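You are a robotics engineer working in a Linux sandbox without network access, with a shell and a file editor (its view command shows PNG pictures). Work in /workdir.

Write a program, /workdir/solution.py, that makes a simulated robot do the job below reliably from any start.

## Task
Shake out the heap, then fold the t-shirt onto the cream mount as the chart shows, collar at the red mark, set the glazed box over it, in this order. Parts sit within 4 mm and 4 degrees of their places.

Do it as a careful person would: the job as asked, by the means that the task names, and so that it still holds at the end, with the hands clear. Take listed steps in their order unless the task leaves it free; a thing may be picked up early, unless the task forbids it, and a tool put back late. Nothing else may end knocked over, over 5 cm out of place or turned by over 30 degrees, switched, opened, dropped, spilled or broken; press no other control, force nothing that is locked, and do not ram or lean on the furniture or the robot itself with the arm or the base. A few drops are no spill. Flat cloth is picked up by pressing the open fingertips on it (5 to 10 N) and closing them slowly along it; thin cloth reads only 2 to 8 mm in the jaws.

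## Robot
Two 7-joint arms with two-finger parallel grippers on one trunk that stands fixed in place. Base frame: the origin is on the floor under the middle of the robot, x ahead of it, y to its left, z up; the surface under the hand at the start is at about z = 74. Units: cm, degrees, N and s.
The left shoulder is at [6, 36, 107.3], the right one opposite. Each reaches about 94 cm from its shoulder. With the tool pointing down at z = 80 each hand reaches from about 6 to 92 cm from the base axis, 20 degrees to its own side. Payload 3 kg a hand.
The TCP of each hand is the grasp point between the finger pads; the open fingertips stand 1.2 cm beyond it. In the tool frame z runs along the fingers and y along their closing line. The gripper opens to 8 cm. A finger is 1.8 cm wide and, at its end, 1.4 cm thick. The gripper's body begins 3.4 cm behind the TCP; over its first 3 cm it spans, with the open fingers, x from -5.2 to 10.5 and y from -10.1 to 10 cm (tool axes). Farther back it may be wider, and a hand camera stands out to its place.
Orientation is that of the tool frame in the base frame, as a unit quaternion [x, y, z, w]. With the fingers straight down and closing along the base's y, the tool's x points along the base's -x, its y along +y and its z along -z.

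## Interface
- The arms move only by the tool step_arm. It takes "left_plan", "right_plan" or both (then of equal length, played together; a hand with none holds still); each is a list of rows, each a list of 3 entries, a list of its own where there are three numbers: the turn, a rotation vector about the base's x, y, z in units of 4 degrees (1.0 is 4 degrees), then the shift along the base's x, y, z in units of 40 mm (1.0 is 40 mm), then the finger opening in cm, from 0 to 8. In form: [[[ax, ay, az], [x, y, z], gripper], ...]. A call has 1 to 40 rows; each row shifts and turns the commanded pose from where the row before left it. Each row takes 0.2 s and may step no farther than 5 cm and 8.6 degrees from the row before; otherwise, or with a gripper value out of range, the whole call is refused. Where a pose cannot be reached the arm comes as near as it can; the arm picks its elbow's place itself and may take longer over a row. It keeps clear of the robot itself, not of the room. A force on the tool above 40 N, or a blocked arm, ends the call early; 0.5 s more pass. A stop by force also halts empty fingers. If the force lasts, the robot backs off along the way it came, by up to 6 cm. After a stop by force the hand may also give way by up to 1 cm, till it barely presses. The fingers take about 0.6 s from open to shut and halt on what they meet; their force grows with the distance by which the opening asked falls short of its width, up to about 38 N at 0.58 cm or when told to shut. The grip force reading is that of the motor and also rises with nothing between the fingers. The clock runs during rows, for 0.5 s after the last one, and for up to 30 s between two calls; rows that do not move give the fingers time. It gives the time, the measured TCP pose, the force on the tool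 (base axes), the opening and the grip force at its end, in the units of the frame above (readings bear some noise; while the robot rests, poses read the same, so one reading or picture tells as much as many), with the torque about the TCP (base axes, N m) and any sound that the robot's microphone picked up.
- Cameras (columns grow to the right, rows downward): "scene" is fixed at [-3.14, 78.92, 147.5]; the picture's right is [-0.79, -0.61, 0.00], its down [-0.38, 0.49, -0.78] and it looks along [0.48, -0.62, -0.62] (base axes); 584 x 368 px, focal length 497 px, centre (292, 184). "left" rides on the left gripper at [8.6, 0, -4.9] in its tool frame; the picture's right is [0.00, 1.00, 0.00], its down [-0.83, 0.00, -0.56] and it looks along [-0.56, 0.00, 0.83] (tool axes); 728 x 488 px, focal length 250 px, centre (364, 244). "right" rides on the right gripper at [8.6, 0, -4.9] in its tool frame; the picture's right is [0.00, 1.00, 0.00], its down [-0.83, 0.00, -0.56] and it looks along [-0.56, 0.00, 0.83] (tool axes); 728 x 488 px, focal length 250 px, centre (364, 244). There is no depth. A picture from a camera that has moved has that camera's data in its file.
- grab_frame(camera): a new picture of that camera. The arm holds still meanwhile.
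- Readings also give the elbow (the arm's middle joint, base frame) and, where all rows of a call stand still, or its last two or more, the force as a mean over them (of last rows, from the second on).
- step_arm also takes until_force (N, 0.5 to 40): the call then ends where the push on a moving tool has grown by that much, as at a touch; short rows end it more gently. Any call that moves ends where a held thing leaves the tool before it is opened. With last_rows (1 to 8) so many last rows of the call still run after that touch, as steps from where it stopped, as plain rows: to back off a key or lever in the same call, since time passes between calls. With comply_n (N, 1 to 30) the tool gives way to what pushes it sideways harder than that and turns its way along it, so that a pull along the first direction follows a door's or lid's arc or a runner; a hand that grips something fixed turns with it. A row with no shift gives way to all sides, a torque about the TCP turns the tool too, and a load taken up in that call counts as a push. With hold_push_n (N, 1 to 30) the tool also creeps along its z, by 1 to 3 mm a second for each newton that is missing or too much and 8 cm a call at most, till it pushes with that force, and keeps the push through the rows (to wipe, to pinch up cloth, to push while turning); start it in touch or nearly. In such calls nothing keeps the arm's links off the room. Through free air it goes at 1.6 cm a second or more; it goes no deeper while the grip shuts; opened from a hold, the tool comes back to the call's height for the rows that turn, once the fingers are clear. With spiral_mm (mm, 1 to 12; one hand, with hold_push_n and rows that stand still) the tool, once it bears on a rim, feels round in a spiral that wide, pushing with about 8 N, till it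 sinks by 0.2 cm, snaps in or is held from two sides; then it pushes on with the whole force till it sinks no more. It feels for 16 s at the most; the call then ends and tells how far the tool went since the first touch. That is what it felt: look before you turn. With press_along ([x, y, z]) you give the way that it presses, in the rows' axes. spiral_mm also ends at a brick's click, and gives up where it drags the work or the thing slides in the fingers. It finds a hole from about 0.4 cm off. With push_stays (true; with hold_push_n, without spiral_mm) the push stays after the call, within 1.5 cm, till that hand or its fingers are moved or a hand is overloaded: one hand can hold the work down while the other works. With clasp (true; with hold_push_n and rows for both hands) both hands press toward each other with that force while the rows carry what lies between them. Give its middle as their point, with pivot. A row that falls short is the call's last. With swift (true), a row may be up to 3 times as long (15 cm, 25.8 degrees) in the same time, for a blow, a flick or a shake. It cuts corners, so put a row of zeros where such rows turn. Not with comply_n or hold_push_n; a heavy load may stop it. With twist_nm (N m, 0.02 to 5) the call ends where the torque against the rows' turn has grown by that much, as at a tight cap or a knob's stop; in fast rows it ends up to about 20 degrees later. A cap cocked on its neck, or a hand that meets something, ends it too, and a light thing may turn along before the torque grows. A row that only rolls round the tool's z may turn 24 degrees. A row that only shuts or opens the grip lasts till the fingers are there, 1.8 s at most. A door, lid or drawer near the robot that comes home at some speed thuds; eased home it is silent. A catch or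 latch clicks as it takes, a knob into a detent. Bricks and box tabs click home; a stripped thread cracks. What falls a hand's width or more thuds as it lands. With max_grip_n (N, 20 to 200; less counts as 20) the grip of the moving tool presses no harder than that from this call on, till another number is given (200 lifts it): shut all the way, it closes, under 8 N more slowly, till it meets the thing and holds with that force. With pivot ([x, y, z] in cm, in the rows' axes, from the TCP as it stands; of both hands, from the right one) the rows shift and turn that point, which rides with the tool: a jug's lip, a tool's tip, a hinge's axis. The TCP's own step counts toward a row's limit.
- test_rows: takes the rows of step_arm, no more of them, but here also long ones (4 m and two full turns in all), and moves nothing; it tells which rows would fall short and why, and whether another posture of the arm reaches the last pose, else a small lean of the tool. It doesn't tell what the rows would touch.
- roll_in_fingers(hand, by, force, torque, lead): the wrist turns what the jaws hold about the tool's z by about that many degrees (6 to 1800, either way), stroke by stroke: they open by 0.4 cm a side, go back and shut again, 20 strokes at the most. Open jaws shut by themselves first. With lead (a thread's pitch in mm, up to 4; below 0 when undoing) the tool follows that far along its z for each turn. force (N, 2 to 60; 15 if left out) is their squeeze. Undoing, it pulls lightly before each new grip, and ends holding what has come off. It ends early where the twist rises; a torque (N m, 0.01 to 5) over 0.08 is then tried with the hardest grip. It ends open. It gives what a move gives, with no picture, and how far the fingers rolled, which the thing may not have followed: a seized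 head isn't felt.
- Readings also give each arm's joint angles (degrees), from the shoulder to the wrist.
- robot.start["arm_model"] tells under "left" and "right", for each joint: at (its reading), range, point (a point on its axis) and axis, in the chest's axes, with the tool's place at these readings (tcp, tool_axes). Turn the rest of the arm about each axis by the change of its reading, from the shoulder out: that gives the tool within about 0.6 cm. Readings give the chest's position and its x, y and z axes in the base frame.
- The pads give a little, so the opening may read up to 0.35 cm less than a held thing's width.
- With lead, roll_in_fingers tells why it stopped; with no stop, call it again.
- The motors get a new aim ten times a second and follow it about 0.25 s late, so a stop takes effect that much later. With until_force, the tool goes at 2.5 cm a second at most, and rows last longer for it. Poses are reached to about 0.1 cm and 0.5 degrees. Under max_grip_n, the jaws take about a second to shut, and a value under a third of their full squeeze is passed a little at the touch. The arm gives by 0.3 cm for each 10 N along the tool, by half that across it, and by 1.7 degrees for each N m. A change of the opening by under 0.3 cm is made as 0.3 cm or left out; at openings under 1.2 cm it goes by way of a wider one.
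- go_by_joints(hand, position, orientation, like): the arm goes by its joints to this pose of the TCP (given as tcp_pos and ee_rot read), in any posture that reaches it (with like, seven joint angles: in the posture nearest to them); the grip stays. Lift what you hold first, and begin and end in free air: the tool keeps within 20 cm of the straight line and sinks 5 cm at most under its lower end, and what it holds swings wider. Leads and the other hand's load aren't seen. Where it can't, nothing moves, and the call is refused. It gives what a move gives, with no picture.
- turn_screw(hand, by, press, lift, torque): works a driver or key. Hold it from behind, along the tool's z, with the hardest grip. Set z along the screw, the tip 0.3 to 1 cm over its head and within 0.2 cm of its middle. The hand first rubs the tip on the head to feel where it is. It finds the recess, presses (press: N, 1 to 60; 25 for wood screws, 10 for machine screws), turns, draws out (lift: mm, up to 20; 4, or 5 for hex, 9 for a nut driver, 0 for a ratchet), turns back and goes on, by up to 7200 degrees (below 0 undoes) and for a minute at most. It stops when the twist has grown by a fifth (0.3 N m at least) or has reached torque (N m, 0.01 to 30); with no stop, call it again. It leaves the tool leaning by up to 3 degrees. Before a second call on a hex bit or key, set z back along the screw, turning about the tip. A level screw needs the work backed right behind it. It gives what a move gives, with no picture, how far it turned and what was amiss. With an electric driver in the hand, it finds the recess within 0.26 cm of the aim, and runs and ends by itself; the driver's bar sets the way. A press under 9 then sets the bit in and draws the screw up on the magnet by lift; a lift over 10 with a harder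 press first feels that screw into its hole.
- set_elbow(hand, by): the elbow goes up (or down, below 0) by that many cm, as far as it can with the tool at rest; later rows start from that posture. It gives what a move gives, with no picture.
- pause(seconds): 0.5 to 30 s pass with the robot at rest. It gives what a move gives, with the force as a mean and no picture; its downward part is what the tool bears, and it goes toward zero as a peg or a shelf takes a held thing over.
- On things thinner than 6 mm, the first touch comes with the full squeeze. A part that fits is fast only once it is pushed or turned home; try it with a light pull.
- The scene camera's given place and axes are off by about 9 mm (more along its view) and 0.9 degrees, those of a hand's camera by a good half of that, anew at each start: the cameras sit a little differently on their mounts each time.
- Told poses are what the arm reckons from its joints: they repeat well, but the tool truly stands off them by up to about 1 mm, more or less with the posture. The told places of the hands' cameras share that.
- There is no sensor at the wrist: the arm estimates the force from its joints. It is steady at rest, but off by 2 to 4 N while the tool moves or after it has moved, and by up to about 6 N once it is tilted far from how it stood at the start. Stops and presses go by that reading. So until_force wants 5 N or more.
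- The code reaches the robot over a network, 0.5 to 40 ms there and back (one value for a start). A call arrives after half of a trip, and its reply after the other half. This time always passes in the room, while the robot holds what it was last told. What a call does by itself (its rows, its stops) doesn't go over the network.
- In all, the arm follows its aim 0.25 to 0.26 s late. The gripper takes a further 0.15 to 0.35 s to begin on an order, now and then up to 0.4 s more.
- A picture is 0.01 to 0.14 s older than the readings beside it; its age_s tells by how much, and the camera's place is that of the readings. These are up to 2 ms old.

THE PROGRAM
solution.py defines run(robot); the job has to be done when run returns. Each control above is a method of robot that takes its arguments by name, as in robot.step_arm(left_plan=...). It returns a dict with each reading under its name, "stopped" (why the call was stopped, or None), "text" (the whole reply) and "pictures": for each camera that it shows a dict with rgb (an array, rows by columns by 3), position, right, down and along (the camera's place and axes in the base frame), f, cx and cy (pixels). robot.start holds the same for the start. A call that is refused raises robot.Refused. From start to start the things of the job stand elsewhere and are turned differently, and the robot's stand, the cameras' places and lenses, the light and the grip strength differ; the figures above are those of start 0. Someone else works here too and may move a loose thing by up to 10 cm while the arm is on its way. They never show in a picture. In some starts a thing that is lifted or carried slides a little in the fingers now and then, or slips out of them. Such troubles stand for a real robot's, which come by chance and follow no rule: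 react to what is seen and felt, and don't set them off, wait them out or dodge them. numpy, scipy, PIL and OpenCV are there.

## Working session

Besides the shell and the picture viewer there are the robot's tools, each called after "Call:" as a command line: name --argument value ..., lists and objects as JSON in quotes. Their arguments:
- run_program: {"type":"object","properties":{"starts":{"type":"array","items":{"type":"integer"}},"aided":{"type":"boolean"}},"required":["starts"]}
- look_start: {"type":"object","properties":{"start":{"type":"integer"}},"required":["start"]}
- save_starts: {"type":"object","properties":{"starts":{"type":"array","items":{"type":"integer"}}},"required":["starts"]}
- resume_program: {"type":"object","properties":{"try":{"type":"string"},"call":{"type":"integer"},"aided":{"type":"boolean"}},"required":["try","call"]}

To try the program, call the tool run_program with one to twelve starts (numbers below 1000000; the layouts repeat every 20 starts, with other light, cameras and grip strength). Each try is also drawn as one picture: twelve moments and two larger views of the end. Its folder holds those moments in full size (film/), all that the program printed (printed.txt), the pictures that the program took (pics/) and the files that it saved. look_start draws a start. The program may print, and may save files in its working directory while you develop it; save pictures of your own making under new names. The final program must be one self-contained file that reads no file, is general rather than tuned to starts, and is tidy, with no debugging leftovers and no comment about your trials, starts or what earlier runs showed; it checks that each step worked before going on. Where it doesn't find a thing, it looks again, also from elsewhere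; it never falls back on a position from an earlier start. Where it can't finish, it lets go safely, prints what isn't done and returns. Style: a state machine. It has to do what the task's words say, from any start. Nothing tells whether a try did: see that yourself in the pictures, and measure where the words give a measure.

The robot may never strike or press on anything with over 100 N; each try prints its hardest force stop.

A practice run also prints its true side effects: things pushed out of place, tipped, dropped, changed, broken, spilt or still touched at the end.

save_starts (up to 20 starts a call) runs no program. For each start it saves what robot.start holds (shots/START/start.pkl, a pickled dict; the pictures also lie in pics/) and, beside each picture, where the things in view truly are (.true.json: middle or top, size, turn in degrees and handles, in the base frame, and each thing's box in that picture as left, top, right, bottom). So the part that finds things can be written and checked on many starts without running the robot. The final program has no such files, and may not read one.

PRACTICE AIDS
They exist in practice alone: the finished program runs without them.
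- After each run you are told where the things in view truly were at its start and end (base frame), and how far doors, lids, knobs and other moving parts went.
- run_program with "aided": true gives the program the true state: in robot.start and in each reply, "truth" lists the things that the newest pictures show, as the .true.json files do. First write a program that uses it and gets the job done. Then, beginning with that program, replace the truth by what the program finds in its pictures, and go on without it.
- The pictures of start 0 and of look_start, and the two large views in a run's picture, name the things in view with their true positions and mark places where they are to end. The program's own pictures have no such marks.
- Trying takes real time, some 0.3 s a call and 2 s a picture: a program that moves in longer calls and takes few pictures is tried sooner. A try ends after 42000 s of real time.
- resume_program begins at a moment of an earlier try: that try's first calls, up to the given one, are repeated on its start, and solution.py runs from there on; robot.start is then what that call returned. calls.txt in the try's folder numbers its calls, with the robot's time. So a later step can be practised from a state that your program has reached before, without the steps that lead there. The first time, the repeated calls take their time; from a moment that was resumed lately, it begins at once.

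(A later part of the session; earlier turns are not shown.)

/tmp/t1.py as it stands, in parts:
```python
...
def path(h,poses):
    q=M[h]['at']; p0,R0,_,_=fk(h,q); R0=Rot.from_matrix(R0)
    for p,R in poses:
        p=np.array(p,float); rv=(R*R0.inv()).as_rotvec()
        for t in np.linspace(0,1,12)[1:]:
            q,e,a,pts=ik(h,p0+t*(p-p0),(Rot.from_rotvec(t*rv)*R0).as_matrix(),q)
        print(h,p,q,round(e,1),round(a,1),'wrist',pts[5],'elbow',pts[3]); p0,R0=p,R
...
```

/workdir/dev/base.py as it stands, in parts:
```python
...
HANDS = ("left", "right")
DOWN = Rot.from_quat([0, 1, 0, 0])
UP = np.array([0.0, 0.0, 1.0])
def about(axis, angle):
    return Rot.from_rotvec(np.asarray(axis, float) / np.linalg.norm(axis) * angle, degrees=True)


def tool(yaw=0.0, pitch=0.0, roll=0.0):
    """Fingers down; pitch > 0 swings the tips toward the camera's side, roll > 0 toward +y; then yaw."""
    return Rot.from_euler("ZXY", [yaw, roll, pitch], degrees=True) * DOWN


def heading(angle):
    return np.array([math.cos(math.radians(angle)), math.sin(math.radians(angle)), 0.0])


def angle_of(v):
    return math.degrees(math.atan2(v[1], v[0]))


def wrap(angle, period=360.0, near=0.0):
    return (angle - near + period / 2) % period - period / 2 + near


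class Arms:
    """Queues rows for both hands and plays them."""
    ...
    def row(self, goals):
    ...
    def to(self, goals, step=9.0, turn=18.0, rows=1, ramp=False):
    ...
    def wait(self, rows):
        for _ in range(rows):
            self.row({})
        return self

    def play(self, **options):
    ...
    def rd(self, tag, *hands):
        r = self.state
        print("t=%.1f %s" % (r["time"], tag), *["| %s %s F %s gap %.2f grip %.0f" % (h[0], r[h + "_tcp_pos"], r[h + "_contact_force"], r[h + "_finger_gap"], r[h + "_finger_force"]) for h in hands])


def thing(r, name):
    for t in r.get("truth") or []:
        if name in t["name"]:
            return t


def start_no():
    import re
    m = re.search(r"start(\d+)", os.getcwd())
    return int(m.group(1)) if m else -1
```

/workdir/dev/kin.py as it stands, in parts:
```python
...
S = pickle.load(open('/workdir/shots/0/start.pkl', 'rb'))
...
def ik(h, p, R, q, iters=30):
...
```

```bash
cd /workdir && cat > dev/exp_box.py <<'EOF'

def drag_box(A, robot, c, yaw, route):
    """right hand; c centre, yaw of long side; route: list of (centre, yaw)"""
    best = None
    for k in range(4):
        n = yaw + 90 * k
        for flip in (0, 180):
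            ty = wrap(n + 90 + flip)
            tys = [ty + y - yaw for _, y in route] + [ty]
            cost = max(abs(t - 20) for t in tys) + 0.8 * abs(wrap(n + route[-1][1] - yaw - 180)) * (1 if route[-1][0][0] > 60 else 0) + 0.8 * abs(wrap(n - 180)) * (1 if c[0] > 60 else 0)
            if best is None or cost < best[0]:
                best = (cost, n, ty, 11.8 if k % 2 == 0 else 10.3)
    _, n, ty, d = best
    g = c + d * heading(n)
    A.to({"right": ((g[0], g[1], 96), tool(ty), 4)}).to({"right": ((g[0], g[1], 83), None, 4)}, step=5).to({"right": ((g[0], g[1], 81.2), None, 4)}, step=0.9).wait(1).to({"right": (None, None, 0)}).wait(3).play()
    A.rd("box held", "right")
    for c2, y2 in route:
        c1, y1 = c, yaw
        k = max(1, math.ceil(np.linalg.norm((c2 - c1)[:2]) / 2.5), math.ceil(abs(y2 - y1) / 7))
        for t in np.arange(1, k + 1) / k:
            a = (y2 - y1) * t
            g = c1 + t * (c2 - c1) + d * heading(n + a)
            A.row({"right": ((g[0], g[1], 81.3), tool(ty + a), 0)})
        n += y2 - y1; ty += y2 - y1; c, yaw = c2, y2
    A.play(); A.rd("box dragged", "right")
    A.to({"right": (None, None, 3)}).wait(2).to({"right": (A.pos["right"] + [0, 0, 5], None, 3)}, step=3)
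    A.to({"right": ((50, -14, 104), tool(0, 15), 8)}).play()
    box = thing(robot.grab_frame(camera="right"), "glazed"); print(box)
    return np.array(box["centre"]), wrap(box["yaw"] + 90, 180)


def run(robot):
    A = Arms(robot)
    s = start_no(); print(os.getcwd(), s)
    theta = [45, 37, 45, 30][s // 20 % 4]
    A.to({"left": ((50, 56, 108), tool(0, 34), 8), "right": ((50, -8, 110), tool(0, 25), 8)}).play()
    box = thing(robot.grab_frame(camera="right"), "glazed")
    m = np.array(thing(robot.grab_frame(camera="left"), "cream")["centre"])
    c = np.array(box["centre"]); yaw = wrap(box["yaw"] + 90, 180)
    c, yaw = drag_box(A, robot, c, yaw, [(m + [-2, -70, 0], yaw), (m + [-2, -71, 0], 0), (m + [-2, -73.5, 0], 0), (m + [29, -73.5, 0], 0)])
    c, yaw = drag_box(A, robot, c, yaw, [(m + [-2, -73.5, 0], 0), (m + [-2, -56, 0], 0)])
    A.to({"right": ((35, -48, 108), tool(0), 8)}).play()
    th = math.radians(theta)
    d = (1.02 + 1.2 * math.cos(th) * math.sin(th)) / math.cos(th) ** 2
    w = 1.2 * math.cos(th) + d * math.sin(th)
    u, z = w / 2 * math.cos(th) - 1.2 * math.sin(th), -d + w / 2 * math.sin(th) + 1.2 * math.cos(th)
    print("theta", theta, "d w u z", d, w, u, z)
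    q = tool(yaw, 0, theta)
    g = c + (10.9 - u) * heading(yaw - 90); g[2] = 81 + z
    back = -q.apply([0, 0, 1])
    A.to({"left": ((g[0], g[1] + 10, 104), tool(0, 0, 15), 8)}).to({"left": (g + 5 * back + [0, 0, 4], q, w + 2)}).play()
    robot.grab_frame(camera="left")
    A.to({"left": (g + 1.5 * back + [0, 0, 0.5], q, None)}, step=2.5).to({"left": (g, q, None)}, step=0.6).wait(1).play()
    A.rd("at wall", "left")
    A.to({"left": (None, None, w - 0.3)}, rows=4, ramp=True).to({"left": (None, None, 0)}).wait(3).play(); A.rd("shut", "left")
    print(thing(robot.grab_frame(camera="left"), "glazed"))
    A.to({"left": (g + [0, 0, 1.5], None, 0)}, step=0.5).to({"left": (g + [0, 0, 4], None, 0)}, step=1).play(); A.rd("lifted", "left"); print(A.state["left_moment"])
    print(thing(robot.grab_frame(camera="left"), "glazed"))
    if A.state["left_finger_gap"] < 0.5:
        return
    A.to({"left": (g + [0, 0, 12], None, 0)}, step=1.5)
    g = m + [0, -(10.9 - u), 0]; g[2] = 81.9 + z
    if not A.to({"left": (g + [0, 0, 11], tool(0, 0, theta), 0)}, step=2.5).to({"left": (g + [0, 0, 4], None, 0)}, step=1.5).play():
        return
    A.rd("over", "left")
    box = thing(robot.grab_frame(camera="left"), "glazed"); print(box)
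    g[:2] += m[:2] - box["centre"][:2]
    A.to({"left": (g + [0, 0, 2.5], None, 0)}, step=1).play()
    print(thing(robot.grab_frame(camera="left"), "glazed"))
    A.to({"left": (g, None, 0)}, step=0.3).play(); A.rd("down", "left")
    print(thing(robot.grab_frame(camera="left"), "glazed"))
    A.to({"left": (None, None, w + 2)}).wait(3).to({"left": (g + 5 * back + [0, 0, 3], None, None)}, step=2).to({"left": ((m[0] + 3, m[1], 106), tool(0, 34), 8)}).play()
    print(thing(robot.grab_frame(camera="left"), "glazed"), m)
EOF
cat dev/base.py dev/exp_box.py > solution.py; python3 -c "import solution"
```

```text
(no output)
```

Call:
run_program --starts '[12,16,7,23,28]' --aided true

```text
start 12: the program ran to its end; ended at 36 s after 19 calls; force stops 0; side effects: none; picture: runs/005_start12/film.png
truly, at the start (base frame, cm): baby t-shirt middle [50.1, 25.0, 77.1], its own corners (two of the hem, then the upper outer ends) [[53.2, 27.3, 74.1], [55.0, 20.3, 74.1], [53.9, 18.9, 74.1], [43.6, 29.9, 74.1]], the middle of its top edge [49.7, 20.8, 77.8], 21% lying open; glazed box middle [48.2, -10.9, 77.5], turned 93.0 degrees; cream mount middle [49.0, 58.5, 75.0], turned -90.0 degrees; box frame back middle [49.0, 58.5, 74.4], turned -90.0 degrees; folding chart middle [76.2, 19.3, 87.3], turned -87.0 degrees
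truly, at the end (base frame, cm): baby t-shirt middle [50.1, 25.0, 77.1], its own corners (two of the hem, then the upper outer ends) [[53.2, 27.3, 74.1], [55.0, 20.3, 74.1], [53.9, 18.9, 74.1], [43.6, 29.9, 74.1]], the middle of its top edge [49.7, 20.8, 77.8], 21% lying open; glazed box middle [46.9, 3.6, 77.5], turned 90.0 degrees; folding chart middle [76.2, 19.3, 87.3], turned -87.0 degrees
/workdir/runs/005_start12 12
t=7.0 box held | r [36.45, -11.57, 81.28] F [-1.9, 0.6, 1.7] gap 1.18 grip 20
t=10.7 box dragged | r [65.81, -15.1, 81.23] F [-18.3, -2.5, 4.8] gap 1.18 grip 20
{'name': 'glazed box', 'centre': [77.6, -15.1, 77.5], 'size': [21.8, 24.8, 7.0], 'yaw': 90.0, 'tilt': 0, 'foot_top_z': [74.0, 81.0]}
t=18.8 box held | r [65.78, -15.11, 81.26] F [-1.0, -1.9, 2.1] gap 1.18 grip 20
t=23.3 box dragged | r [35.14, 2.55, 81.33] F [-0.9, -2.0, 0.3] gap 1.22 grip 20
{'name': 'glazed box', 'centre': [47.0, 2.3, 77.5], 'size': [21.8, 24.8, 7.0], 'yaw': 90.0, 'tilt': 0, 'foot_top_z': [74.0, 81.0]}
theta 45 d w u z 3.2399999999999993 3.1395541084682703 0.26147186257614297 -1.2814718625761428
t=32.8 at wall | l [47.07, -8.3, 79.74] F [-0.7, 0.0, 3.6] gap 5.09 grip 0
t=35.1 shut | l [47.03, -8.51, 80.07] F [-0.8, -0.6, 10.0] gap 2.72 grip 18
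{'name': 'glazed box', 'centre': [47.0, 2.3, 77.7], 'size': [21.8, 24.8, 7.0], 'yaw': 90.0, 'tilt': 1, 'foot_top_z': [74.0, 81.4]}
   stopped: stopped in row 5 (left hand): the held thing left the tool; the commanded pose is now the measured one
t=36.3 lifted | l [46.97, -8.32, 82.07] F [-1.6, -0.2, 0.9] gap 0.00 grip 15
[0.13, -0.18, -0.31]
{'name': 'glazed box', 'centre': [46.9, 3.6, 77.5], 'size': [21.8, 24.8, 7.0], 'yaw': 90.0, 'tilt': 0, 'foot_top_z': [74.0, 81.0]}

start 16: the program ran to its end; ended at 42 s after 19 calls; force stops 0; side effects: none; picture: runs/005_start16/film.png
truly, at the start (base frame, cm): baby t-shirt middle [44.9, 36.0, 77.2], its own corners (two of the hem, then the upper outer ends) [[49.8, 39.2, 74.2], [45.7, 38.4, 74.2], [36.9, 41.4, 74.5], [48.1, 27.3, 74.1]], the middle of its top edge [36.6, 31.4, 75.0], 24% lying open; glazed box middle [47.3, 9.8, 77.5], turned 95.0 degrees; folding chart middle [73.1, 35.3, 87.3], turned -89.0 degrees
truly, at the end (base frame, cm): baby t-shirt middle [44.9, 36.0, 77.2], its own corners (two of the hem, then the upper outer ends) [[49.8, 39.2, 74.2], [45.7, 38.4, 74.2], [36.9, 41.4, 74.5], [48.1, 27.3, 74.1]], the middle of its top edge [36.6, 31.4, 75.0], 24% lying open; glazed box middle [42.0, 13.3, 77.5], turned 90.0 degrees
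/workdir/runs/005_start16 16
t=7.0 box held | r [35.53, 8.84, 81.25] F [-2.4, 1.2, -0.4] gap 1.19 grip 24
t=11.5 box dragged | r [60.82, -4.91, 81.24] F [-12.7, -0.7, -0.3] gap 1.19 grip 24
{'name': 'glazed box', 'centre': [72.6, -5.0, 77.5], 'size': [21.8, 24.8, 7.0], 'yaw': 90.0, 'tilt': 0, 'foot_top_z': [74.0, 81.0]}
t=20.0 box held | r [60.69, -4.96, 81.26] F [0.9, -0.5, -1.2] gap 1.19 grip 23
t=25.3 box dragged | r [30.23, 12.51, 81.37] F [-0.1, -0.8, -1.8] gap 1.19 grip 24
{'name': 'glazed box', 'centre': [42.0, 12.3, 77.5], 'size': [21.8, 24.8, 7.0], 'yaw': 90.0, 'tilt': 0, 'foot_top_z': [74.0, 81.0]}
theta 45 d w u z 3.2399999999999993 3.1395541084682703 0.26147186257614297 -1.2814718625761428
t=37.6 at wall | l [42.02, 1.65, 79.74] F [0.8, -0.3, 1.2] gap 5.10 grip 0
t=40.3 shut | l [42.0, 1.42, 80.05] F [0.0, -1.4, 9.0] gap 2.73 grip 24
{'name': 'glazed box', 'centre': [42.0, 12.2, 78.1], 'size': [21.8, 24.8, 7.0], 'yaw': 90.0, 'tilt': 3, 'foot_top_z': [74.0, 82.1]}
   stopped: stopped in row 5 (left hand): the held thing left the tool; the commanded pose is now the measured one
t=41.6 lifted | l [42.01, 1.68, 82.76] F [-0.7, 0.6, 0.2] gap 0.00 grip 19
[-0.04, -0.29, -0.18]
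{'name': 'glazed box', 'centre': [42.0, 13.3, 77.5], 'size': [21.8, 24.8, 7.0], 'yaw': 90.0, 'tilt': 0, 'foot_top_z': [74.0, 81.0]}

start 7: the program ran to its end; ended at 41 s after 19 calls; force stops 0; side effects: none; picture: runs/005_start7/film.png
truly, at the start (base frame, cm): baby t-shirt middle [44.9, 26.0, 77.2], its own corners (two of the hem, then the upper outer ends) [[49.8, 29.3, 74.2], [45.7, 28.4, 74.2], [36.9, 31.5, 74.5], [48.1, 17.3, 74.1]], the middle of its top edge [36.6, 21.5, 75.0], 24% lying open; glazed box middle [42.6, -12.0, 77.5], turned 176.0 degrees; cream mount middle [44.0, 58.5, 75.0], turned -90.0 degrees; box frame back middle [44.0, 58.5, 74.4], turned -90.0 degrees; folding chart middle [66.0, 23.2, 87.3], turned -90.0 degrees; card tray middle [73.1, 64.6, 76.7], turned 88.0 degrees
truly, at the end (base frame, cm): baby t-shirt middle [44.9, 26.0, 77.2], its own corners (two of the hem, then the upper outer ends) [[49.8, 29.3, 74.2], [45.7, 28.4, 74.2], [36.9, 31.5, 74.5], [48.1, 17.3, 74.1]], the middle of its top edge [36.6, 21.5, 75.0], 24% lying open; glazed box middle [41.9, 3.6, 77.5], turned 90.0 degrees; folding chart middle [66.0, 23.2, 87.3], turned -90.0 degrees
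/workdir/runs/005_start7 7
t=5.7 box held | r [41.84, -23.8, 81.23] F [0.2, 1.4, 1.4] gap 1.18 grip 26
t=12.0 box dragged | r [60.8, -15.05, 81.19] F [-13.2, -2.1, 1.6] gap 1.18 grip 26
{'name': 'glazed box', 'centre': [72.6, -15.0, 77.5], 'size': [21.8, 24.8, 7.0], 'yaw': 90.0, 'tilt': 0, 'foot_top_z': [74.0, 81.0]}
t=20.1 box held | r [60.73, -14.97, 81.21] F [-0.4, 1.5, 1.1] gap 1.18 grip 26
t=25.4 box dragged | r [30.21, 2.42, 81.3] F [-0.3, -1.3, 0.5] gap 1.18 grip 27
{'name': 'glazed box', 'centre': [42.0, 2.2, 77.5], 'size': [21.8, 24.8, 7.0], 'yaw': 90.0, 'tilt': 0, 'foot_top_z': [74.0, 81.0]}
theta 45 d w u z 3.2399999999999993 3.1395541084682703 0.26147186257614297 -1.2814718625761428
t=37.1 at wall | l [41.99, -8.53, 79.71] F [-0.6, 0.5, 1.1] gap 5.09 grip 0
   OFF left 0.54 1.1 [42.  -8.4 79.7] [34.2, 55.2, 32.4, 83.3, -43.4, 94.6, 79.8] 
t=39.8 shut | l [42.04, -8.77, 80.14] F [-2.0, -0.6, 9.0] gap 2.58 grip 26
{'name': 'glazed box', 'centre': [42.0, 2.0, 78.0], 'size': [21.8, 24.8, 7.0], 'yaw': 90.0, 'tilt': 3, 'foot_top_z': [74.0, 82.0]}
   stopped: stopped in row 6 (left hand): the held thing left the tool; the commanded pose is now the measured one
t=41.3 lifted | l [41.96, -8.11, 82.44] F [-0.3, 0.5, 0.3] gap 0.00 grip 20
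[-0.09, -0.1, 0.05]
{'name': 'glazed box', 'centre': [41.9, 3.6, 77.5], 'size': [21.8, 24.8, 7.0], 'yaw': 90.0, 'tilt': 0, 'foot_top_z': [74.0, 81.0]}

start 23: the program ran to its end; ended at 43 s after 20 calls; force stops 0; side effects: none; picture: runs/005_start23/film.png
truly, at the start (base frame, cm): baby t-shirt middle [45.0, 25.0, 77.1], its own corners (two of the hem, then the upper outer ends) [[41.8, 22.7, 74.1], [40.0, 29.7, 74.1], [41.1, 31.1, 74.1], [51.4, 20.1, 74.1]], the middle of its top edge [45.3, 29.2, 77.8], 21% lying open; glazed box middle [43.7, 0.5, 77.5], turned -110.0 degrees; cream mount middle [44.0, 58.5, 75.0], turned -90.0 degrees; box frame back middle [44.0, 58.5, 74.4], turned -90.0 degrees; folding chart middle [71.1, 21.0, 87.3], turned -91.0 degrees; card tray middle [70.3, 62.4, 76.7], turned 85.0 degrees
truly, at the end (base frame, cm): baby t-shirt middle [44.7, 26.1, 75.6], its own corners (two of the hem, then the upper outer ends) [[40.9, 23.3, 74.2], [39.2, 30.5, 74.1], [40.9, 32.5, 74.1], [52.0, 20.3, 74.1]], the middle of its top edge [44.1, 32.1, 76.1], 24% lying open; glazed box middle [43.9, 13.6, 78.5], turned -82.0 degrees; folding chart middle [71.1, 21.0, 87.3], turned -91.0 degrees
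/workdir/runs/005_start23 23
t=5.8 box held | r [32.59, 4.51, 81.17] F [-0.6, 0.8, 0.9] gap 1.18 grip 21
t=10.7 box dragged | r [60.81, -14.88, 81.21] F [-12.7, 2.4, 2.6] gap 1.18 grip 22
{'name': 'glazed box', 'centre': [72.6, -14.6, 77.5], 'size': [21.8, 24.8, 7.0], 'yaw': -90.0, 'tilt': 0, 'foot_top_z': [74.0, 81.0]}
t=18.8 box held | r [60.73, -14.56, 81.28] F [-0.6, 1.7, 1.5] gap 1.18 grip 22
t=24.1 box dragged | r [30.23, 2.53, 81.31] F [-0.8, -0.1, 0.6] gap 1.18 grip 21
{'name': 'glazed box', 'centre': [42.0, 2.2, 77.5], 'size': [21.8, 24.8, 7.0], 'yaw': -90.0, 'tilt': 0, 'foot_top_z': [74.0, 81.0]}
theta 37 d w u z 2.503465440678204 2.4649857241988573 0.2621345377699671 -0.8033701082823507
t=35.9 at wall | l [42.01, -8.5, 80.18] F [0.5, -1.6, 0.9] gap 4.50 grip 0
t=38.5 shut | l [42.02, -8.53, 80.3] F [-0.4, -2.0, 1.3] gap 2.29 grip 20
{'name': 'glazed box', 'centre': [42.0, 2.2, 77.7], 'size': [21.8, 24.8, 7.0], 'yaw': -90.0, 'tilt': 1, 'foot_top_z': [74.0, 81.4]}
t=40.3 lifted | l [42.06, -8.53, 84.19] F [-1.2, -1.0, -5.6] gap 2.19 grip 19
[-0.26, -0.05, -0.34]
{'name': 'glazed box', 'centre': [42.0, 2.3, 82.0], 'size': [21.8, 24.8, 7.0], 'yaw': -90.0, 'tilt': 4, 'foot_top_z': [77.8, 86.2]}
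   stopped: stopped in row 13 (left hand): the held thing left the tool; the commanded pose is now the measured one

start 28: the program ran to its end; ended at 38 s after 19 calls; force stops 1, the hardest at 40 N; side effects: ks cover is still touched; picture: runs/005_start28/film.png
truly, at the start (base frame, cm): baby t-shirt middle [55.1, 35.0, 77.1], its own corners (two of the hem, then the upper outer ends) [[58.2, 37.3, 74.1], [60.0, 30.3, 74.1], [58.9, 28.9, 74.1], [48.6, 39.9, 74.1]], the middle of its top edge [54.7, 30.8, 77.8], 21% lying open; glazed box middle [52.3, 9.5, 77.5], turned -157.0 degrees; cream mount middle [54.0, 68.5, 75.0], turned -90.0 degrees; box frame back middle [54.0, 68.5, 74.4], turned -90.0 degrees
truly, at the end (base frame, cm): baby t-shirt middle [55.1, 35.0, 77.1], its own corners (two of the hem, then the upper outer ends) [[58.2, 37.3, 74.1], [60.0, 30.3, 74.1], [58.9, 28.9, 74.1], [48.6, 39.9, 74.1]], the middle of its top edge [54.7, 30.8, 77.8], 21% lying open; glazed box middle [52.0, 13.0, 77.5], turned -90.0 degrees
/workdir/runs/005_start28 28
t=5.0 box held | r [47.69, 20.44, 81.21] F [-1.7, 0.7, 0.9] gap 1.20 grip 27
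t=11.3 box dragged | r [70.83, -4.96, 81.22] F [-13.4, -2.9, -0.3] gap 1.20 grip 27
{'name': 'glazed box', 'centre': [82.6, -4.8, 77.5], 'size': [21.8, 24.8, 7.0], 'yaw': -90.0, 'tilt': 0, 'foot_top_z': [74.0, 81.0]}
t=19.2 box held | r [70.78, -4.77, 81.26] F [0.3, 0.9, 2.9] gap 1.20 grip 27
t=24.4 box dragged | r [40.27, 12.43, 81.34] F [-0.3, -0.3, -2.0] gap 1.20 grip 27
{'name': 'glazed box', 'centre': [52.0, 12.1, 77.5], 'size': [21.8, 24.8, 7.0], 'yaw': -90.0, 'tilt': 0, 'foot_top_z': [74.0, 81.0]}
theta 37 d w u z 2.503465440678204 2.4649857241988573 0.2621345377699671 -0.8033701082823507
t=34.0 at wall | l [51.97, 1.43, 80.18] F [0.2, -2.0, -1.3] gap 4.50 grip 0
t=36.7 shut | l [52.0, 1.3, 80.32] F [-0.8, -2.8, 0.6] gap 2.31 grip 24
{'name': 'glazed box', 'centre': [52.0, 12.0, 77.8], 'size': [21.8, 24.8, 7.0], 'yaw': -90.0, 'tilt': 1, 'foot_top_z': [74.0, 81.5]}
   stopped: stopped in row 5 (left hand): the force on the tool passed its limit at 40 N (the readings are from after the stop); the commanded pose is now the measured one
t=38.1 lifted | l [51.95, 1.28, 82.02] F [-1.0, -2.7, 1.1] gap 0.00 grip 21
[0.21, -0.18, 0.12]
{'name': 'glazed box', 'centre': [52.0, 13.0, 77.5], 'size': [21.8, 24.8, 7.0], 'yaw': -90.0, 'tilt': 0, 'foot_top_z': [74.0, 81.0]}
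```

```bash
cd /workdir
cat runs/005_start12/calls.txt | tr '\n' ';'; echo
cat > /tmp/t2.py <<'EOF'
import cv2, numpy as np, json
for s in range(20):
    im=cv2.imread(f'/workdir/shots/{s}/pics/000_left.png'); T={t['name']:t for t in json.load(open(f'/workdir/shots/{s}/pics/000_left.true.json'))['things']}
    b=T['baby t-shirt']['box']; f=cv2.GaussianBlur(im,(0,0),1).astype(float)+1
    cx,cy=(b[0]+b[2])//2,(b[1]+b[3])//2; w=(b[2]-b[0])//4
    P=f[cy-w:cy+w,cx-w:cx+w].reshape(-1,3); W=f[max(b[1]-30,0):b[3]-20,b[2]+8:b[2]+40].reshape(-1,3)
    def st(P): 
        a=P[:,0]/P[:,1]; c=P[:,1]/P[:,2]
        return 'b/g %.2f %.2f %.2f g/r %.2f %.2f %.2f'%(*np.percentile(a,[3,50,97]),*np.percentile(c,[3,50,97]))
    print(s,'cloth',st(P),'| wood',st(W))
EOF
python3 /tmp/t2.py
```

```text
1 1.9 s step_arm;2 1.9 s grab_frame;3 1.9 s grab_frame;4 7.0 s step_arm;5 10.7 s step_arm;6 14.7 s step_arm;7 14.7 s grab_frame;8 18.8 s step_arm;9 23.3 s step_arm;10 26.6 s step_arm;11 26.6 s grab_frame;12 28.1 s step_arm;13 30.7 s step_arm;14 30.7 s grab_frame;15 32.8 s step_arm;16 35.1 s step_arm;17 35.2 s grab_frame;18 36.3 s step_arm;19 36.4 s grab_frame;
0 cloth b/g 0.38 0.41 0.51 g/r 0.75 0.80 0.82 | wood b/g 0.70 0.73 0.75 g/r 0.82 0.85 0.86
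1 cloth b/g 0.20 0.40 0.51 g/r 0.66 0.76 0.79 | wood b/g 0.66 0.69 0.71 g/r 0.81 0.83 0.84
2 cloth b/g 0.22 0.41 0.53 g/r 0.62 0.73 0.76 | wood b/g 0.69 0.71 0.73 g/r 0.77 0.79 0.81
3 cloth b/g 0.35 0.39 0.48 g/r 0.68 0.74 0.76 | wood b/g 0.66 0.68 0.70 g/r 0.76 0.78 0.80
4 cloth b/g 0.38 0.41 0.51 g/r 0.75 0.78 0.80 | wood b/g 0.69 0.72 0.74 g/r 0.79 0.82 0.84
5 cloth b/g 0.17 0.35 0.47 g/r 0.61 0.71 0.77 | wood b/g 0.63 0.65 0.67 g/r 0.77 0.79 0.81
6 cloth b/g 0.33 0.39 1.30 g/r 0.69 0.75 1.16 | wood b/g 0.65 0.68 0.70 g/r 0.79 0.81 0.83
7 cloth b/g 0.26 0.42 0.53 g/r 0.69 0.78 0.83 | wood b/g 0.71 0.74 0.76 g/r 0.83 0.85 0.87
8 cloth b/g 0.40 0.43 0.51 g/r 0.76 0.80 0.81 | wood b/g 0.69 0.72 0.74 g/r 0.81 0.83 0.85
9 cloth b/g 0.29 0.38 1.27 g/r 0.71 0.77 1.17 | wood b/g 0.64 0.67 0.69 g/r 0.80 0.82 0.84
10 cloth b/g 0.36 0.39 0.48 g/r 0.72 0.77 0.78 | wood b/g 0.66 0.68 0.70 g/r 0.78 0.80 0.82
11 cloth b/g 0.32 0.43 0.49 g/r 0.76 0.81 0.83 | wood b/g 0.71 0.74 0.76 g/r 0.84 0.86 0.88
12 cloth b/g 0.25 0.38 0.43 g/r 0.68 0.75 0.77 | wood b/g 0.64 0.67 0.69 g/r 0.78 0.80 0.82
13 cloth b/g 0.24 0.41 0.54 g/r 0.67 0.76 0.81 | wood b/g 0.68 0.72 0.74 g/r 0.83 0.85 0.86
14 cloth b/g 0.40 0.42 0.48 g/r 0.75 0.78 0.79 | wood b/g 0.69 0.72 0.74 g/r 0.81 0.82 0.84
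15 cloth b/g 0.38 0.40 0.49 g/r 0.75 0.78 0.80 | wood b/g 0.67 0.70 0.72 g/r 0.80 0.83 0.84
16 cloth b/g 0.26 0.42 0.52 g/r 0.68 0.80 0.83 | wood b/g 0.67 0.71 0.73 g/r 0.84 0.86 0.87
17 cloth b/g 0.29 0.37 0.44 g/r 0.69 0.74 0.77 | wood b/g 0.62 0.64 0.66 g/r 0.77 0.79 0.80
18 cloth b/g 0.34 0.38 1.20 g/r 0.72 0.76 1.11 | wood b/g 0.63 0.66 0.68 g/r 0.79 0.81 0.82
19 cloth b/g 0.38 0.41 0.50 g/r 0.73 0.78 0.80 | wood b/g 0.69 0.72 0.73 g/r 0.80 0.82 0.84
```

```bash
cd /workdir && cat > dev/exp1.py <<'EOF'

def drag_box(A, robot, c, yaw, route, after):
    best = None
    for k in range(4):
        n = yaw + 90 * k
        for flip in (0, 180):
            ty = wrap(n + 90 + flip)
            tys = [ty + y - yaw for _, y in route] + [ty]
            cost = max(abs(t - 20) for t in tys) + 0.8 * abs(wrap(n + route[-1][1] - yaw - 180)) * (1 if route[-1][0][0] > 60 else 0) + 0.8 * abs(wrap(n - 180)) * (1 if c[0] > 60 else 0)
            if best is None or cost < best[0]:
                best = (cost, n, ty, 11.8 if k % 2 == 0 else 10.3)
    _, n, ty, d = best
    g = c + d * heading(n)
    A.to({"right": ((g[0], g[1], 96), tool(ty), 4)}).to({"right": ((g[0], g[1], 83), None, 4)}, step=5).to({"right": ((g[0], g[1], 81.2), None, 4)}, step=0.9).wait(1).to({"right": (None, None, 0)}).play()
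    for c2, y2 in route:
        c1, y1 = c, yaw
        k = max(1, math.ceil(np.linalg.norm((c2 - c1)[:2]) / 2.5), math.ceil(abs(y2 - y1) / 7))
        for t in np.arange(1, k + 1) / k:
            a = (y2 - y1) * t
            g = c1 + t * (c2 - c1) + d * heading(n + a)
            A.row({"right": ((g[0], g[1], 81.3), tool(ty + a), 0)})
        n += y2 - y1; ty += y2 - y1; c, yaw = c2, y2
    A.play(); A.rd("box dragged", "right")
    A.to({"right": (None, None, 3)}).to({"right": (A.pos["right"] + [0, 0, 5], None, 3)}, step=3)
    A.to({"right": after}).play()
    box = thing(robot.grab_frame(camera="right"), "glazed")
    if box:
        return np.array(box["centre"]), wrap(box["yaw"] + 90, 180)


def sled(A, robot, m, c, yaw, alpha):
    def pose(pivot, a, yw):
        R = about(UP, yw) * about([1, 0, 0], a)
        return pivot + R.apply([0, 21.2, 7.15]), R * DOWN, 0
    p0 = c + 10.9 * heading(yaw - 90); p0[2] = 74
    g, q, _ = pose(p0, 0, yaw)
    A.to({"left": (g + [0, 0, 12], q, 4)}).to({"left": (g + [0, 0, 2], q, 4)}, step=4).to({"left": (g, q, 4)}, step=0.7).wait(1).to({"left": (None, None, 0)}).play(); A.rd("sled grip", "left")
    for a in np.linspace(0, alpha, 9)[1:]:
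        A.row({"left": pose(p0, a, yaw)})
    A.play(); A.rd("tilted", "left"); print(thing(robot.grab_frame(camera="left"), "glazed"))
    edge = m[1] - 11.1
    p1 = np.array([m[0], edge - 5, 74])
    k = math.ceil(np.linalg.norm(p1 - p0) / 1.6)
    for t in np.arange(1, k + 1) / k:
        A.row({"left": pose(p0 + t * (p1 - p0), alpha, yaw * (1 - t))})
    if not A.play(): return
    A.rd("before ramp", "left"); print(thing(robot.grab_frame(camera="left"), "glazed")); robot.grab_frame(camera="right")
    for y in np.linspace(edge - 5, edge + 0.35, 12)[1:]:
        A.row({"left": pose(np.array([m[0], y, 74 + np.clip(0.9 - (edge - y) * math.tan(math.radians(alpha)), 0, 0.9)]), alpha, 0)})
    if not A.play(): return
    A.rd("on ramp", "left"); print(thing(robot.grab_frame(camera="left"), "glazed")); robot.grab_frame(camera="right")
    for a in list(np.linspace(alpha, 3, 7)[1:]) + [2, 1.2, 0.6, 0]:
        A.row({"left": pose(np.array([m[0], edge + 0.25, 74.9]), a, 0)})
    if not A.play(): return
    A.rd("lowered", "left"); print(thing(robot.grab_frame(camera="left"), "glazed")); robot.grab_frame(camera="right")
    A.to({"left": (None, None, 3.5)}).to({"left": (A.pos["left"] + [0, 0, 5], None, None)}, step=2.5).to({"left": ((m[0] + 3, m[1], 106), tool(0, 34), 8)}).play()
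    print(thing(robot.grab_frame(camera="left"), "glazed"), m)


def to_plane(pic, uv, z):
    uv = np.asarray(uv, float)
    d = np.outer((uv[:, 0] - pic["cx"]) / pic["f"], pic["right"]) + np.outer((uv[:, 1] - pic["cy"]) / pic["f"], pic["down"]) + pic["along"]
    return pic["position"] + d * ((z - pic["position"][2]) / d[:, 2])[:, None]


VARIANTS = {"A": (0, 4.0, 1.5), "B": (90, 5.0, 2.5), "C": (0, 3.0, 3.0), "D": (90, 3.0, 3.0), "E": (90, 7.0, 2.0)}
YAW0 = {"left": -60, "right": 60}


class Cloth:
    def __init__(self, A, robot, m, variant):
        self.A, self.robot, self.m, self.variant = A, robot, m, variant
        self.t0 = time.time()

    def snap(self, *cams):
        T = None
        for c in cams:
            T = thing(self.robot.grab_frame(camera=c), "shirt") or T
        if T:
            self.T = T
            self.C = np.array(T["own_corners"]); self.neck = np.array(T["neck"]); self.mid = np.array(T["centre"])
            print("   [%d] corners %s neck %s open %s top %s" % (time.time() - self.t0, T["own_corners"], T["neck"], T["lies_open"], T["top_z"]))

    def pinch(self, spots, near=None):
        """spots: hand -> (tip, outward angle, variant)"""
        A = self.A
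        goal = {}
        for h, (tip, out, v) in spots.items():
            turn, width, inset = VARIANTS[v]
            p = np.asarray(tip, float) - inset * heading(out)
            goal[h] = (p, tool(wrap(out + 90 + turn, 180, YAW0[h] if near is None else near[h])), width)
        A.to({h: ((p[0], p[1], 84), q, w) for h, (p, q, w) in goal.items()})
        A.to({h: ((p[0], p[1], 77.5), q, w) for h, (p, q, w) in goal.items()}, step=3.5)
        A.to({h: ((p[0], p[1], 76.1), q, w) for h, (p, q, w) in goal.items()}, step=1.5).play()
        A.rd("above", *goal)
        for h in goal: self.robot.grab_frame(camera=h)
        A.to({h: (None, None, None) for h in goal}, rows=3).to({h: (None, None, 0) for h in goal}, rows=5, ramp=True).wait(1)
        try:
            A.play(hold_push_n=7)
        except self.robot.Refused as e:
            print("refused", e)
            for h, (p, q, w) in goal.items():
                A.gap[h] = w
            for h in goal:
                A.to({h: (None, None, None)}, rows=3).to({h: (None, None, 0)}, rows=5, ramp=True).wait(1).play(hold_push_n=7)
        A.rd("pinched " + "".join(v for _, _, v in spots.values()), *goal)
        self.snap(*goal)
        return all(A.state[h + "_finger_gap"] > 0.05 for h in goal)

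    def shake(self, hands):
        A = self.A
        for d in (6, -12, 12, -6):
            A.row({h: (A.pos[h] + [0, 0, d], None, None) for h in hands})
        A.wait(1)

    def look_pose(self, h, y):
        return (np.array([self.m[0] - 4, y, 98]), tool(-90 if h == "left" else 90), 6)

    def trail(self, h, other, y0, low, other_y):
        """h lifts, shakes, and lays the shirt from y0 toward its own side"""
        A = self.A
        x = self.m[0] - 4; sgn = 1 if h == "left" else -1
        q = tool(-90 * sgn)
        A.to({h: (A.pos[h] + [0, 0, 8], None, 0), other: (A.pos[other] + [0, 0, 8 if A.pos[other][2] < 90 else 0], None, None)}, step=4)
        A.to({h: ((x, y0, 124), q, 0), other: self.look_pose(other, y0 - sgn * 30)}, step=7)
        if not A.play(): return False
        A.rd("hang", h); self.snap(other, "scene")
        self.shake([h])
        if not A.play(): return False
        A.rd("shaken", h); self.snap(other)
        length = A.pos[h][2] - self.C[:, 2].min()
        print("   length", length)
        A.to({h: ((x, y0, 75 + length), None, 0)}, step=6)
        A.to({h: ((x, y0 + sgn * (length - low + 5), 74 + low), None, 0), other: self.look_pose(other, other_y)}, step=6)
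        if not A.play(): return False
        A.rd("trailed", h); self.snap(other, h)
        return True

    def far_corner(self, h):
        i = np.argmax(np.linalg.norm(self.C[:, :2] - self.A.pos[h][:2], axis=1))
        return i, self.C[i], angle_of(self.C[i] - self.mid)

    def spread(self, span, drop, yc, x_far):
        A = self.A
        A.to({h: (A.pos[h] + [0, 0, 6], None, 0) for h in HANDS}, step=3)
        pose = lambda x, z, w=span: {h: ((x, yc + s * w / 2, z), tool(-90 * s), 0) for h, s in zip(HANDS, (1, -1))}
        A.to(pose(x_far - 6, 74 + drop + 10), step=7)
        if not A.play(): return False
        A.rd("spread %.1f" % span, *HANDS); self.snap("left", "right", "scene")
        self.shake(HANDS)
        if not A.play(): return False
        A.rd("shaken", *HANDS); self.snap("scene")
        drop = A.pos["left"][2] - min(self.C[:, 2].min(), self.neck[2]); print("   drop", drop)
        A.to(pose(x_far, 74 + drop + 2), step=5)
        A.to(pose(max(x_far - drop - 1, self.m[0] - 23), 77), step=4.5)
        if not A.play(): return False
        A.rd("laid", *HANDS)
        return True

    def let_go(self, hands, yc):
        A = self.A
        A.to({h: (None, None, 3.5) for h in hands})
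        A.to({h: (A.pos[h] + [0, 0, 7], None, None) for h in hands}, step=3.5)
        if len(hands) == 2:
            A.to({"left": ((self.m[0] - 6, yc + 14, 106), tool(0, 20), 8), "right": ((self.m[0] - 6, yc - 14, 106), tool(0, 20), 8)})
        else:
            A.to({h: ((self.m[0] - 10, A.pos[h][1], 102), tool(0, 10), 8) for h in hands})
        A.play(); A.rd("let go"); self.snap(*hands)

    def frame(self):
        o = self.C[:2].mean(0); u = self.neck - o; u[2] = 0; L = np.linalg.norm(u); u /= L
        return o, u, np.cross(UP, u), L

    def fold(self, spots, origin, normal, roll, near):
        A = self.A
        if not self.pinch(spots, near): return False
        start = {h: (A.pos[h].copy(), A.rot[h]) for h in spots}
        axis = np.cross(normal, UP)
        n = max(8, int(max(np.dot(p - origin, normal) for p, _ in start.values()) * 1.0))
        for t in np.arange(1, n + 1) / n:
            g = {}
            for h, (p, q) in start.items():
                r = np.dot(p - origin, normal)
                g[h] = (p + normal * r * (math.cos(math.pi * t) - 1) + UP * (0.8 * r * math.sin(math.pi * t) + (1.2 + roll / 45) * min(1, 3 * t)), about(axis, roll * t) * q, 0)
            A.row(g)
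        ok = A.play(); A.rd("folded", *spots); self.snap(*spots, "scene")
        return ok


def run(robot):
    A = Arms(robot)
    s = start_no()
    A.to({"left": ((48, 48, 108), tool(0, 34), 8), "right": ((50, -8, 110), tool(0, 25), 8)}).play()
    box = thing(robot.grab_frame(camera="right"), "glazed")
    r = robot.grab_frame(camera="left")
    m = np.array(thing(r, "cream")["centre"]); heap = thing(r, "shirt")
    c = np.array(box["centre"]); yaw = wrap(box["yaw"] + 90, 180)
    if s in (12, 16, 23):
        hc = heap["centre"]
        A.to({"left": ((hc[0], hc[1], 90), tool(0), 6)}).to({"left": ((hc[0], hc[1], 77.5), None, 6)}, step=4).to({"left": (None, None, 0)})
        A.to({"left": ((hc[0], hc[1], 103), None, 0)}).to({"left": ((m[0] + 27, m[1] + 8, 103), None, 0)}).to({"left": ((m[0] + 27, m[1] + 8, 86), None, 0)}).to({"left": (None, None, 6)})
        A.to({"left": ((m[0], m[1], 108), None, 6)}).play(); A.rd("heap away"); t0 = time.time()
        for _ in range(4):
            robot.pause(seconds=1); print("pause took", time.time() - t0); t0 = time.time()
        c, yaw = drag_box(A, robot, c, yaw, [(m + [-2, -70, 0], yaw), (m + [-2, -71, 0], 0), (m + [-1, -52, 0], 0)], ((m[0] - 4, m[1] - 72, 100), tool(80, -10), 8))
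        sled(A, robot, m, c, yaw, {12: 18, 16: 14, 23: 22}[s])
        return
    v = {0: "B", 1: "B", 6: "B", 8: "E", 2: "E", 9: "A", 11: "C", 4: "D", 13: "A"}[s]
    K = Cloth(A, robot, m, v)
    yc = m[1] - 52 if m[1] < 60 else 10
    drag_box(A, robot, c, yaw, [(m + [-2, -70, 0], yaw), (m + [-2, -71, 0], 0), (m + [-2, -73.5, 0], 0), (m + [27.5, -73.5, 0], 0)], K.look_pose("right", yc - 22))
    K.snap("right", "left")
    x_far = m[0] + 11
    # first pinch
    hc = np.array(heap["centre"])
    if s in (0, 1, 6, 8):
        tip, out = hc, 0
        A.to({"left": ((hc[0], hc[1], 90), tool(-60), 3)}).to({"left": ((hc[0], hc[1], 77.5), None, 3)}, step=4).to({"left": (None, None, 0)}).play(); A.rd("heap", "left")
    else:
        cs = np.array(heap["corners"]); cs = cs[cs[:, 0] < m[0] + 8]
        tip = cs[np.argmax(np.linalg.norm((cs - hc)[:, :2], axis=1))]
        A.to({"left": ((hc[0], hc[1], 96), None, 5)})
        if not K.pinch({"left": (tip, angle_of(tip - hc), "B")}): return
    if not K.trail("left", "right", yc - 2, 12, yc - 18): return
    i1, tip, out = K.far_corner("left"); print("corner", i1)
    if not K.pinch({"right": (tip, out, v)}):
        A.to({"right": (A.pos["right"] + [0, 0, 3], None, 5)})
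        if not K.pinch({"right": (K.C[i1], out, "B")}): return
    A.to({"left": (None, None, 4)})
    if not K.trail("right", "left", yc + 24, 5, yc + 36): return
    i2, tip, out = K.far_corner("right"); print("corner", i2)
    if not K.pinch({"left": (tip, out, v)}):
        A.to({"left": (A.pos["left"] + [0, 0, 3], None, 5)})
        if not K.pinch({"left": (K.C[i2], out, "B")}): return
    span = np.linalg.norm(A.pos["left"] - A.pos["right"]) + 1
    if not K.spread(span, 28, yc, x_far): return
    held = {"right": i1, "left": i2}
    sleeves = [h for h in HANDS if held[h] >= 2]
    if len(sleeves) == 1:
        keep = sleeves[0]; free = "left" if keep == "right" else "right"
        K.let_go([free], yc)
        tip = K.C[5 - held[keep]]
        if not K.pinch({free: (tip, angle_of(tip - K.mid), v)}): return
        span = max(np.linalg.norm(A.pos["left"] - A.pos["right"]), 33)
        if not K.spread(span, 30, yc, x_far + 1): return
    K.let_go(HANDS, yc)
    if s in (0, 1, 2, 9, 4, 11) or K.T["lies_open"] < 0.8:
        hem = sorted(K.C[:2], key=lambda p: -p[1]); along = angle_of(hem[0] - hem[1])
        up = angle_of(hem[0] + hem[1] - 2 * K.mid)
        if not K.pinch({"left": (hem[0], up + wrap(along - up) / 2, v), "right": (hem[1], up + wrap(along + 180 - up) / 2, v)}, {"left": -45, "right": 45}): return
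        span = max(np.linalg.norm(A.pos["left"] - A.pos["right"]), 21)
        if not K.spread(span, 36, yc, x_far + 2): return
        K.let_go(HANDS, yc)
    if K.T["lies_open"] < 0.7: return
    roll = 45 if s in (0, 2, 4, 6, 8) else 0
    o, u, w, L = K.frame()
    for side in (1, -1):
        n = w * np.sign(w[1]) * side
        hem = max(K.C[:2], key=lambda p: np.dot(p - o, n)); sl = max(K.C[2:], key=lambda p: np.dot(p - o, n))
        pts = sorted([hem + 2.5 * u, sl - 2.5 * u - 1.0 * n], key=lambda p: -p[0])
        own, other = ("left", "right") if side == 1 else ("right", "left")
        fv = "C" if v in "CD" or s == 1 else "A"
        if not K.fold({own: (pts[0], angle_of(n), fv), other: (pts[1], angle_of(n), fv)}, o + 7.3 * n, n, roll, {"left": 0, "right": 0}): return
        K.let_go(HANDS, yc)
    # far end toward the robot
    n = u * np.sign(u[0]); mid = o + u * L / 2; wl = w * np.sign(w[1])
    end = mid + n * (L / 2 - (1.0 if u[0] > 0 else 0))
    if not K.fold({"left": (end + 6 * wl, angle_of(n), fv), "right": (end - 6 * wl, angle_of(n), fv)}, mid, n, roll, {"left": -90, "right": 90}): return
    K.let_go(HANDS, yc)
EOF
cat dev/base.py dev/exp1.py > solution.py
cat >> dev/kin.py <<'EOF'


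class Mock:
    """Kinematic stand-in: follows rows, reports IK misses; truth comes from a callback."""
    class Refused(Exception): pass
    def __init__(self, s, truth=None, picture=None, verbose=True):
        import json, copy
        self.start = pickle.load(open(f'/workdir/shots/{s % 20}/start.pkl', 'rb'))
        T = {}
        for c in ('scene', 'left', 'right'):
            for t in json.load(open(f'/workdir/shots/{s % 20}/pics/000_{c}.true.json'))['things']: T[t['name']] = t
        self.T = T; self.truth = truth; self.picture = picture; self.t = 0.0
        self.p = {h: np.array(self.start[h + '_tcp_pos']) for h in ('left', 'right')}
        self.r = {h: Rot.from_quat(self.start[h + '_ee_rot']) for h in self.p}
        self.q = {h: np.array(self.start[h + '_joint angles']) for h in self.p}
        self.g = {h: 8.0 for h in self.p}; self.calls = 0
    def state(self):
        d = {'stopped': None, 'text': '', 'time': self.t, 'pictures': {}}
        for h in self.p:
            d.update({h + '_tcp_pos': self.p[h].round(2).tolist(), h + '_ee_rot': self.r[h].as_quat().tolist(), h + '_contact_force': [0, 0, 0], h + '_moment': [0, 0, 0],
                      h + '_finger_gap': max(self.g[h], 0.4), h + '_finger_force': 0, h + '_joint angles': self.q[h].round().tolist()})
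        return d
    def step_arm(self, left_plan=None, right_plan=None, swift=False, **kw):
        plans = {h: p for h, p in (('left', left_plan), ('right', right_plan)) if p}
        assert plans and len({len(p) for p in plans.values()}) == 1
        assert not (swift and 'hold_push_n' in kw)
        n = len(next(iter(plans.values()))); assert 1 <= n <= 40; self.calls += 1
        for i in range(n):
            for h, p in plans.items():
                a, s, g = p[i]; k = 3 if swift else 1
                assert np.linalg.norm(a) * 4 <= 8.6 * k and np.linalg.norm(s) * 4 <= 5 * k and 0 <= g <= 8, (h, p[i])
                self.p[h] = self.p[h] + 4 * np.array(s); self.r[h] = Rot.from_rotvec(4 * np.array(a), degrees=True) * self.r[h]; self.g[h] = g
                self.q[h], e, an, pts = ik(h, self.p[h], self.r[h].as_matrix(), self.q[h], 12)
                if e > 0.5 or an > 2: print('      IK miss', h, self.p[h].round(1), round(e, 1), round(an), self.q[h].round())
            self.t += 0.2
        self.t += 0.5
        return self.state()
    def pause(self, seconds):
        self.t += seconds; return self.state()
    def grab_frame(self, camera):
        return {'stopped': None, 'truth': self.truth(self) if self.truth else list(self.T.values()), 'pictures': {camera: self.picture(self, camera)} if self.picture else {}}
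EOF
cat > /tmp/t3.py <<'EOF'
import sys; sys.path[:0]=['/workdir','/workdir/dev']
import solution as S, kin, numpy as np
for s in (0,8,12):
    S.start_no=lambda: s
    def truth(R):
        T=dict(R.T); m=np.array(T['cream mount']['centre']); sh=dict(T['baby t-shirt']); yc=m[1]-52 if m[1]<60 else 10
        if R.calls>5:
            x=m[0]-21; sh.update(own_corners=[[x,yc-13,74],[x,yc+13,74],[x+29,yc+20,74],[x+29,yc-20,74]],neck=[x+36,yc,74],centre=[x+18,yc,74],lies_open=.9)
            if min(R.p['left'][2],R.p['right'][2])>108 or max(R.p['left'][2],R.p['right'][2])>120: sh['own_corners']=(np.array(sh['own_corners'])+[0,0,10]).tolist(); sh['neck'][2]=84
            if s==12: T['glazed box']=dict(T['glazed box'],centre=(m+[-1,-52,2.5]).tolist(),yaw=90)
        T['baby t-shirt']=sh
        return list(T.values())
    R=kin.Mock(s,truth); S.run(R); print('end',s,R.t)
EOF
python3 /tmp/t3.py | grep -v corners | cut -c1-150 | grep -E "miss|end|Error|t=.*(heap|lowered)"
```

```text
t=14.9 heap | l [45.0, 25.0, 77.5] F [0, 0, 0] gap 0.40 grip 0
      IK miss right [ 40.   30.5 124. ] 2.7 8 [ 75.  43. -31.  31.  22. 101. -33.]
      IK miss right [ 40.   30.5 130. ] 6.8 7 [ 71.  43. -17.  31.  11. 101. -31.]
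      IK miss right [ 40.   30.5 130. ] 5.0 16 [ 66.  34.  -6.  35.   3.  96. -28.]
      IK miss right [ 40.   30.5 124. ] 2.2 8 [ 64.  41.  -3.  32.   2.  99. -28.]
      IK miss right [ 40.   30.5 124. ] 2.2 8 [ 64.  41.  -2.  32.   1.  99. -27.]
      IK miss right [ 40.   30.5 119.5] 0.8 2 [ 63.  49.  -1.  27.   1. 102. -27.]
      IK miss left [26.  24.8 80.5] 1.4 2 [ -53.  -18.  110.  173.   94.   16. -125.]
      IK miss left [26.  24.8 84. ] 4.1 6 [ -43.  -23.   96.  173.   94.   22. -124.]
      IK miss left [21.  17.7 80.5] 0.6 1 [-17. -38.  99. 173.  89.  38. -95.]
      IK miss left [21.  17.7 84. ] 1.4 4 [ -8. -74.  93. 173.  88.  76. -90.]
      IK miss right [25.5  9.6 78.3] 0.6 5 [  5.  53.  50. 149.  -0. -32.  31.]
      IK miss right [25.5  9.6 78.3] 0.6 5 [  5.  53.  50. 149.  -0. -32.  31.]
      IK miss right [25.5  9.6 81.8] 0.4 3 [  4.  46.  53. 152.  -0. -32.  36.]
      IK miss left [31.8 16.5 95.6] 1.9 9 [ -30.  -10.   81.  144.  162.  -32. -158.]
      IK miss left [33.8 17.8 99.1] 3.7 18 [  24.   -6.   19.  144.  162.  -33. -154.]
      IK miss left [ 35.9  19.2 102.6] 5.4 28 [  74.  -11.  -38.  142.  163.  -33. -146.]
      IK miss left [ 38.   20.5 106. ] 6.8 36 [  87.  -20.  -56.  140.  163.  -33. -134.]
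end 0 85.50000000000053
t=13.9 heap | l [55.1, 35.0, 77.5] F [0, 0, 0] gap 0.40 grip 0
      IK miss right [ 52.4  24.6 115.1] 0.6 2 [ 46.  53.  21.  27. -17.  99. -40.]
      IK miss right [ 51.2  29.3 119.6] 3.5 7 [ 51.  47.   9.  32.  -7.  94. -36.]
      IK miss right [ 50.  34. 124.] 8.7 7 [ 56.  47.   3.  32.  -2.  94. -31.]
      IK miss right [ 50.  34. 130.] 13.4 7 [ 57.  47.   1.  32.  -1.  94. -32.]
      IK miss right [ 50.  34. 118.] 6.4 7 [ 58.  47.   1.  32.  -0.  94. -32.]
      IK miss right [ 50.  34. 130.] 13.4 7 [ 58.  47.   0.  32.  -0.  94. -32.]
      IK miss right [ 50.  34. 124.] 8.6 7 [ 58.  47.   0.  32.  -0.  94. -32.]
      IK miss right [ 50.  34. 124.] 8.6 7 [ 58.  47.   0.  32.  -0.  94. -32.]
      IK miss right [ 50.   34.  119.5] 6.5 7 [ 58.  47.   0.  32.  -0.  94. -32.]
      IK miss right [ 50.  34. 115.] 6.9 8 [ 58.  47.   0.  32.  -0.  93. -32.]
      IK miss right [ 50.   29.6 111. ] 1.2 3 [ 56.  54.   0.  31.  -0.  92. -34.]
      IK miss right [59.5 12.4 80.8] 1.3 3 [ 48.  78.   5.  30. -31. 101.  52.]
      IK miss right [59.5 12.9 78.3] 4.2 11 [ 55.  78. -13.  30. -15.  96.  50.]
      IK miss right [59.5 12.9 78.3] 4.4 12 [ 59.  79. -23.  30.  -6.  95.  48.]
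      IK miss right [59.5 12.9 81.8] 3.8 10 [ 60.  77. -28.  30.  -3.  98.  45.]
      IK miss right [59.5 12.9 85.3] 3.5 10 [ 61.  75. -30.  30.  -2. 101.  44.]
end 8 71.10000000000036
t=6.4 heap away
t=37.3 lowered | l [49.0, 68.85, 82.05] F [0, 0, 0] gap 0.40 grip 0
end 12 39.000000000000014
```

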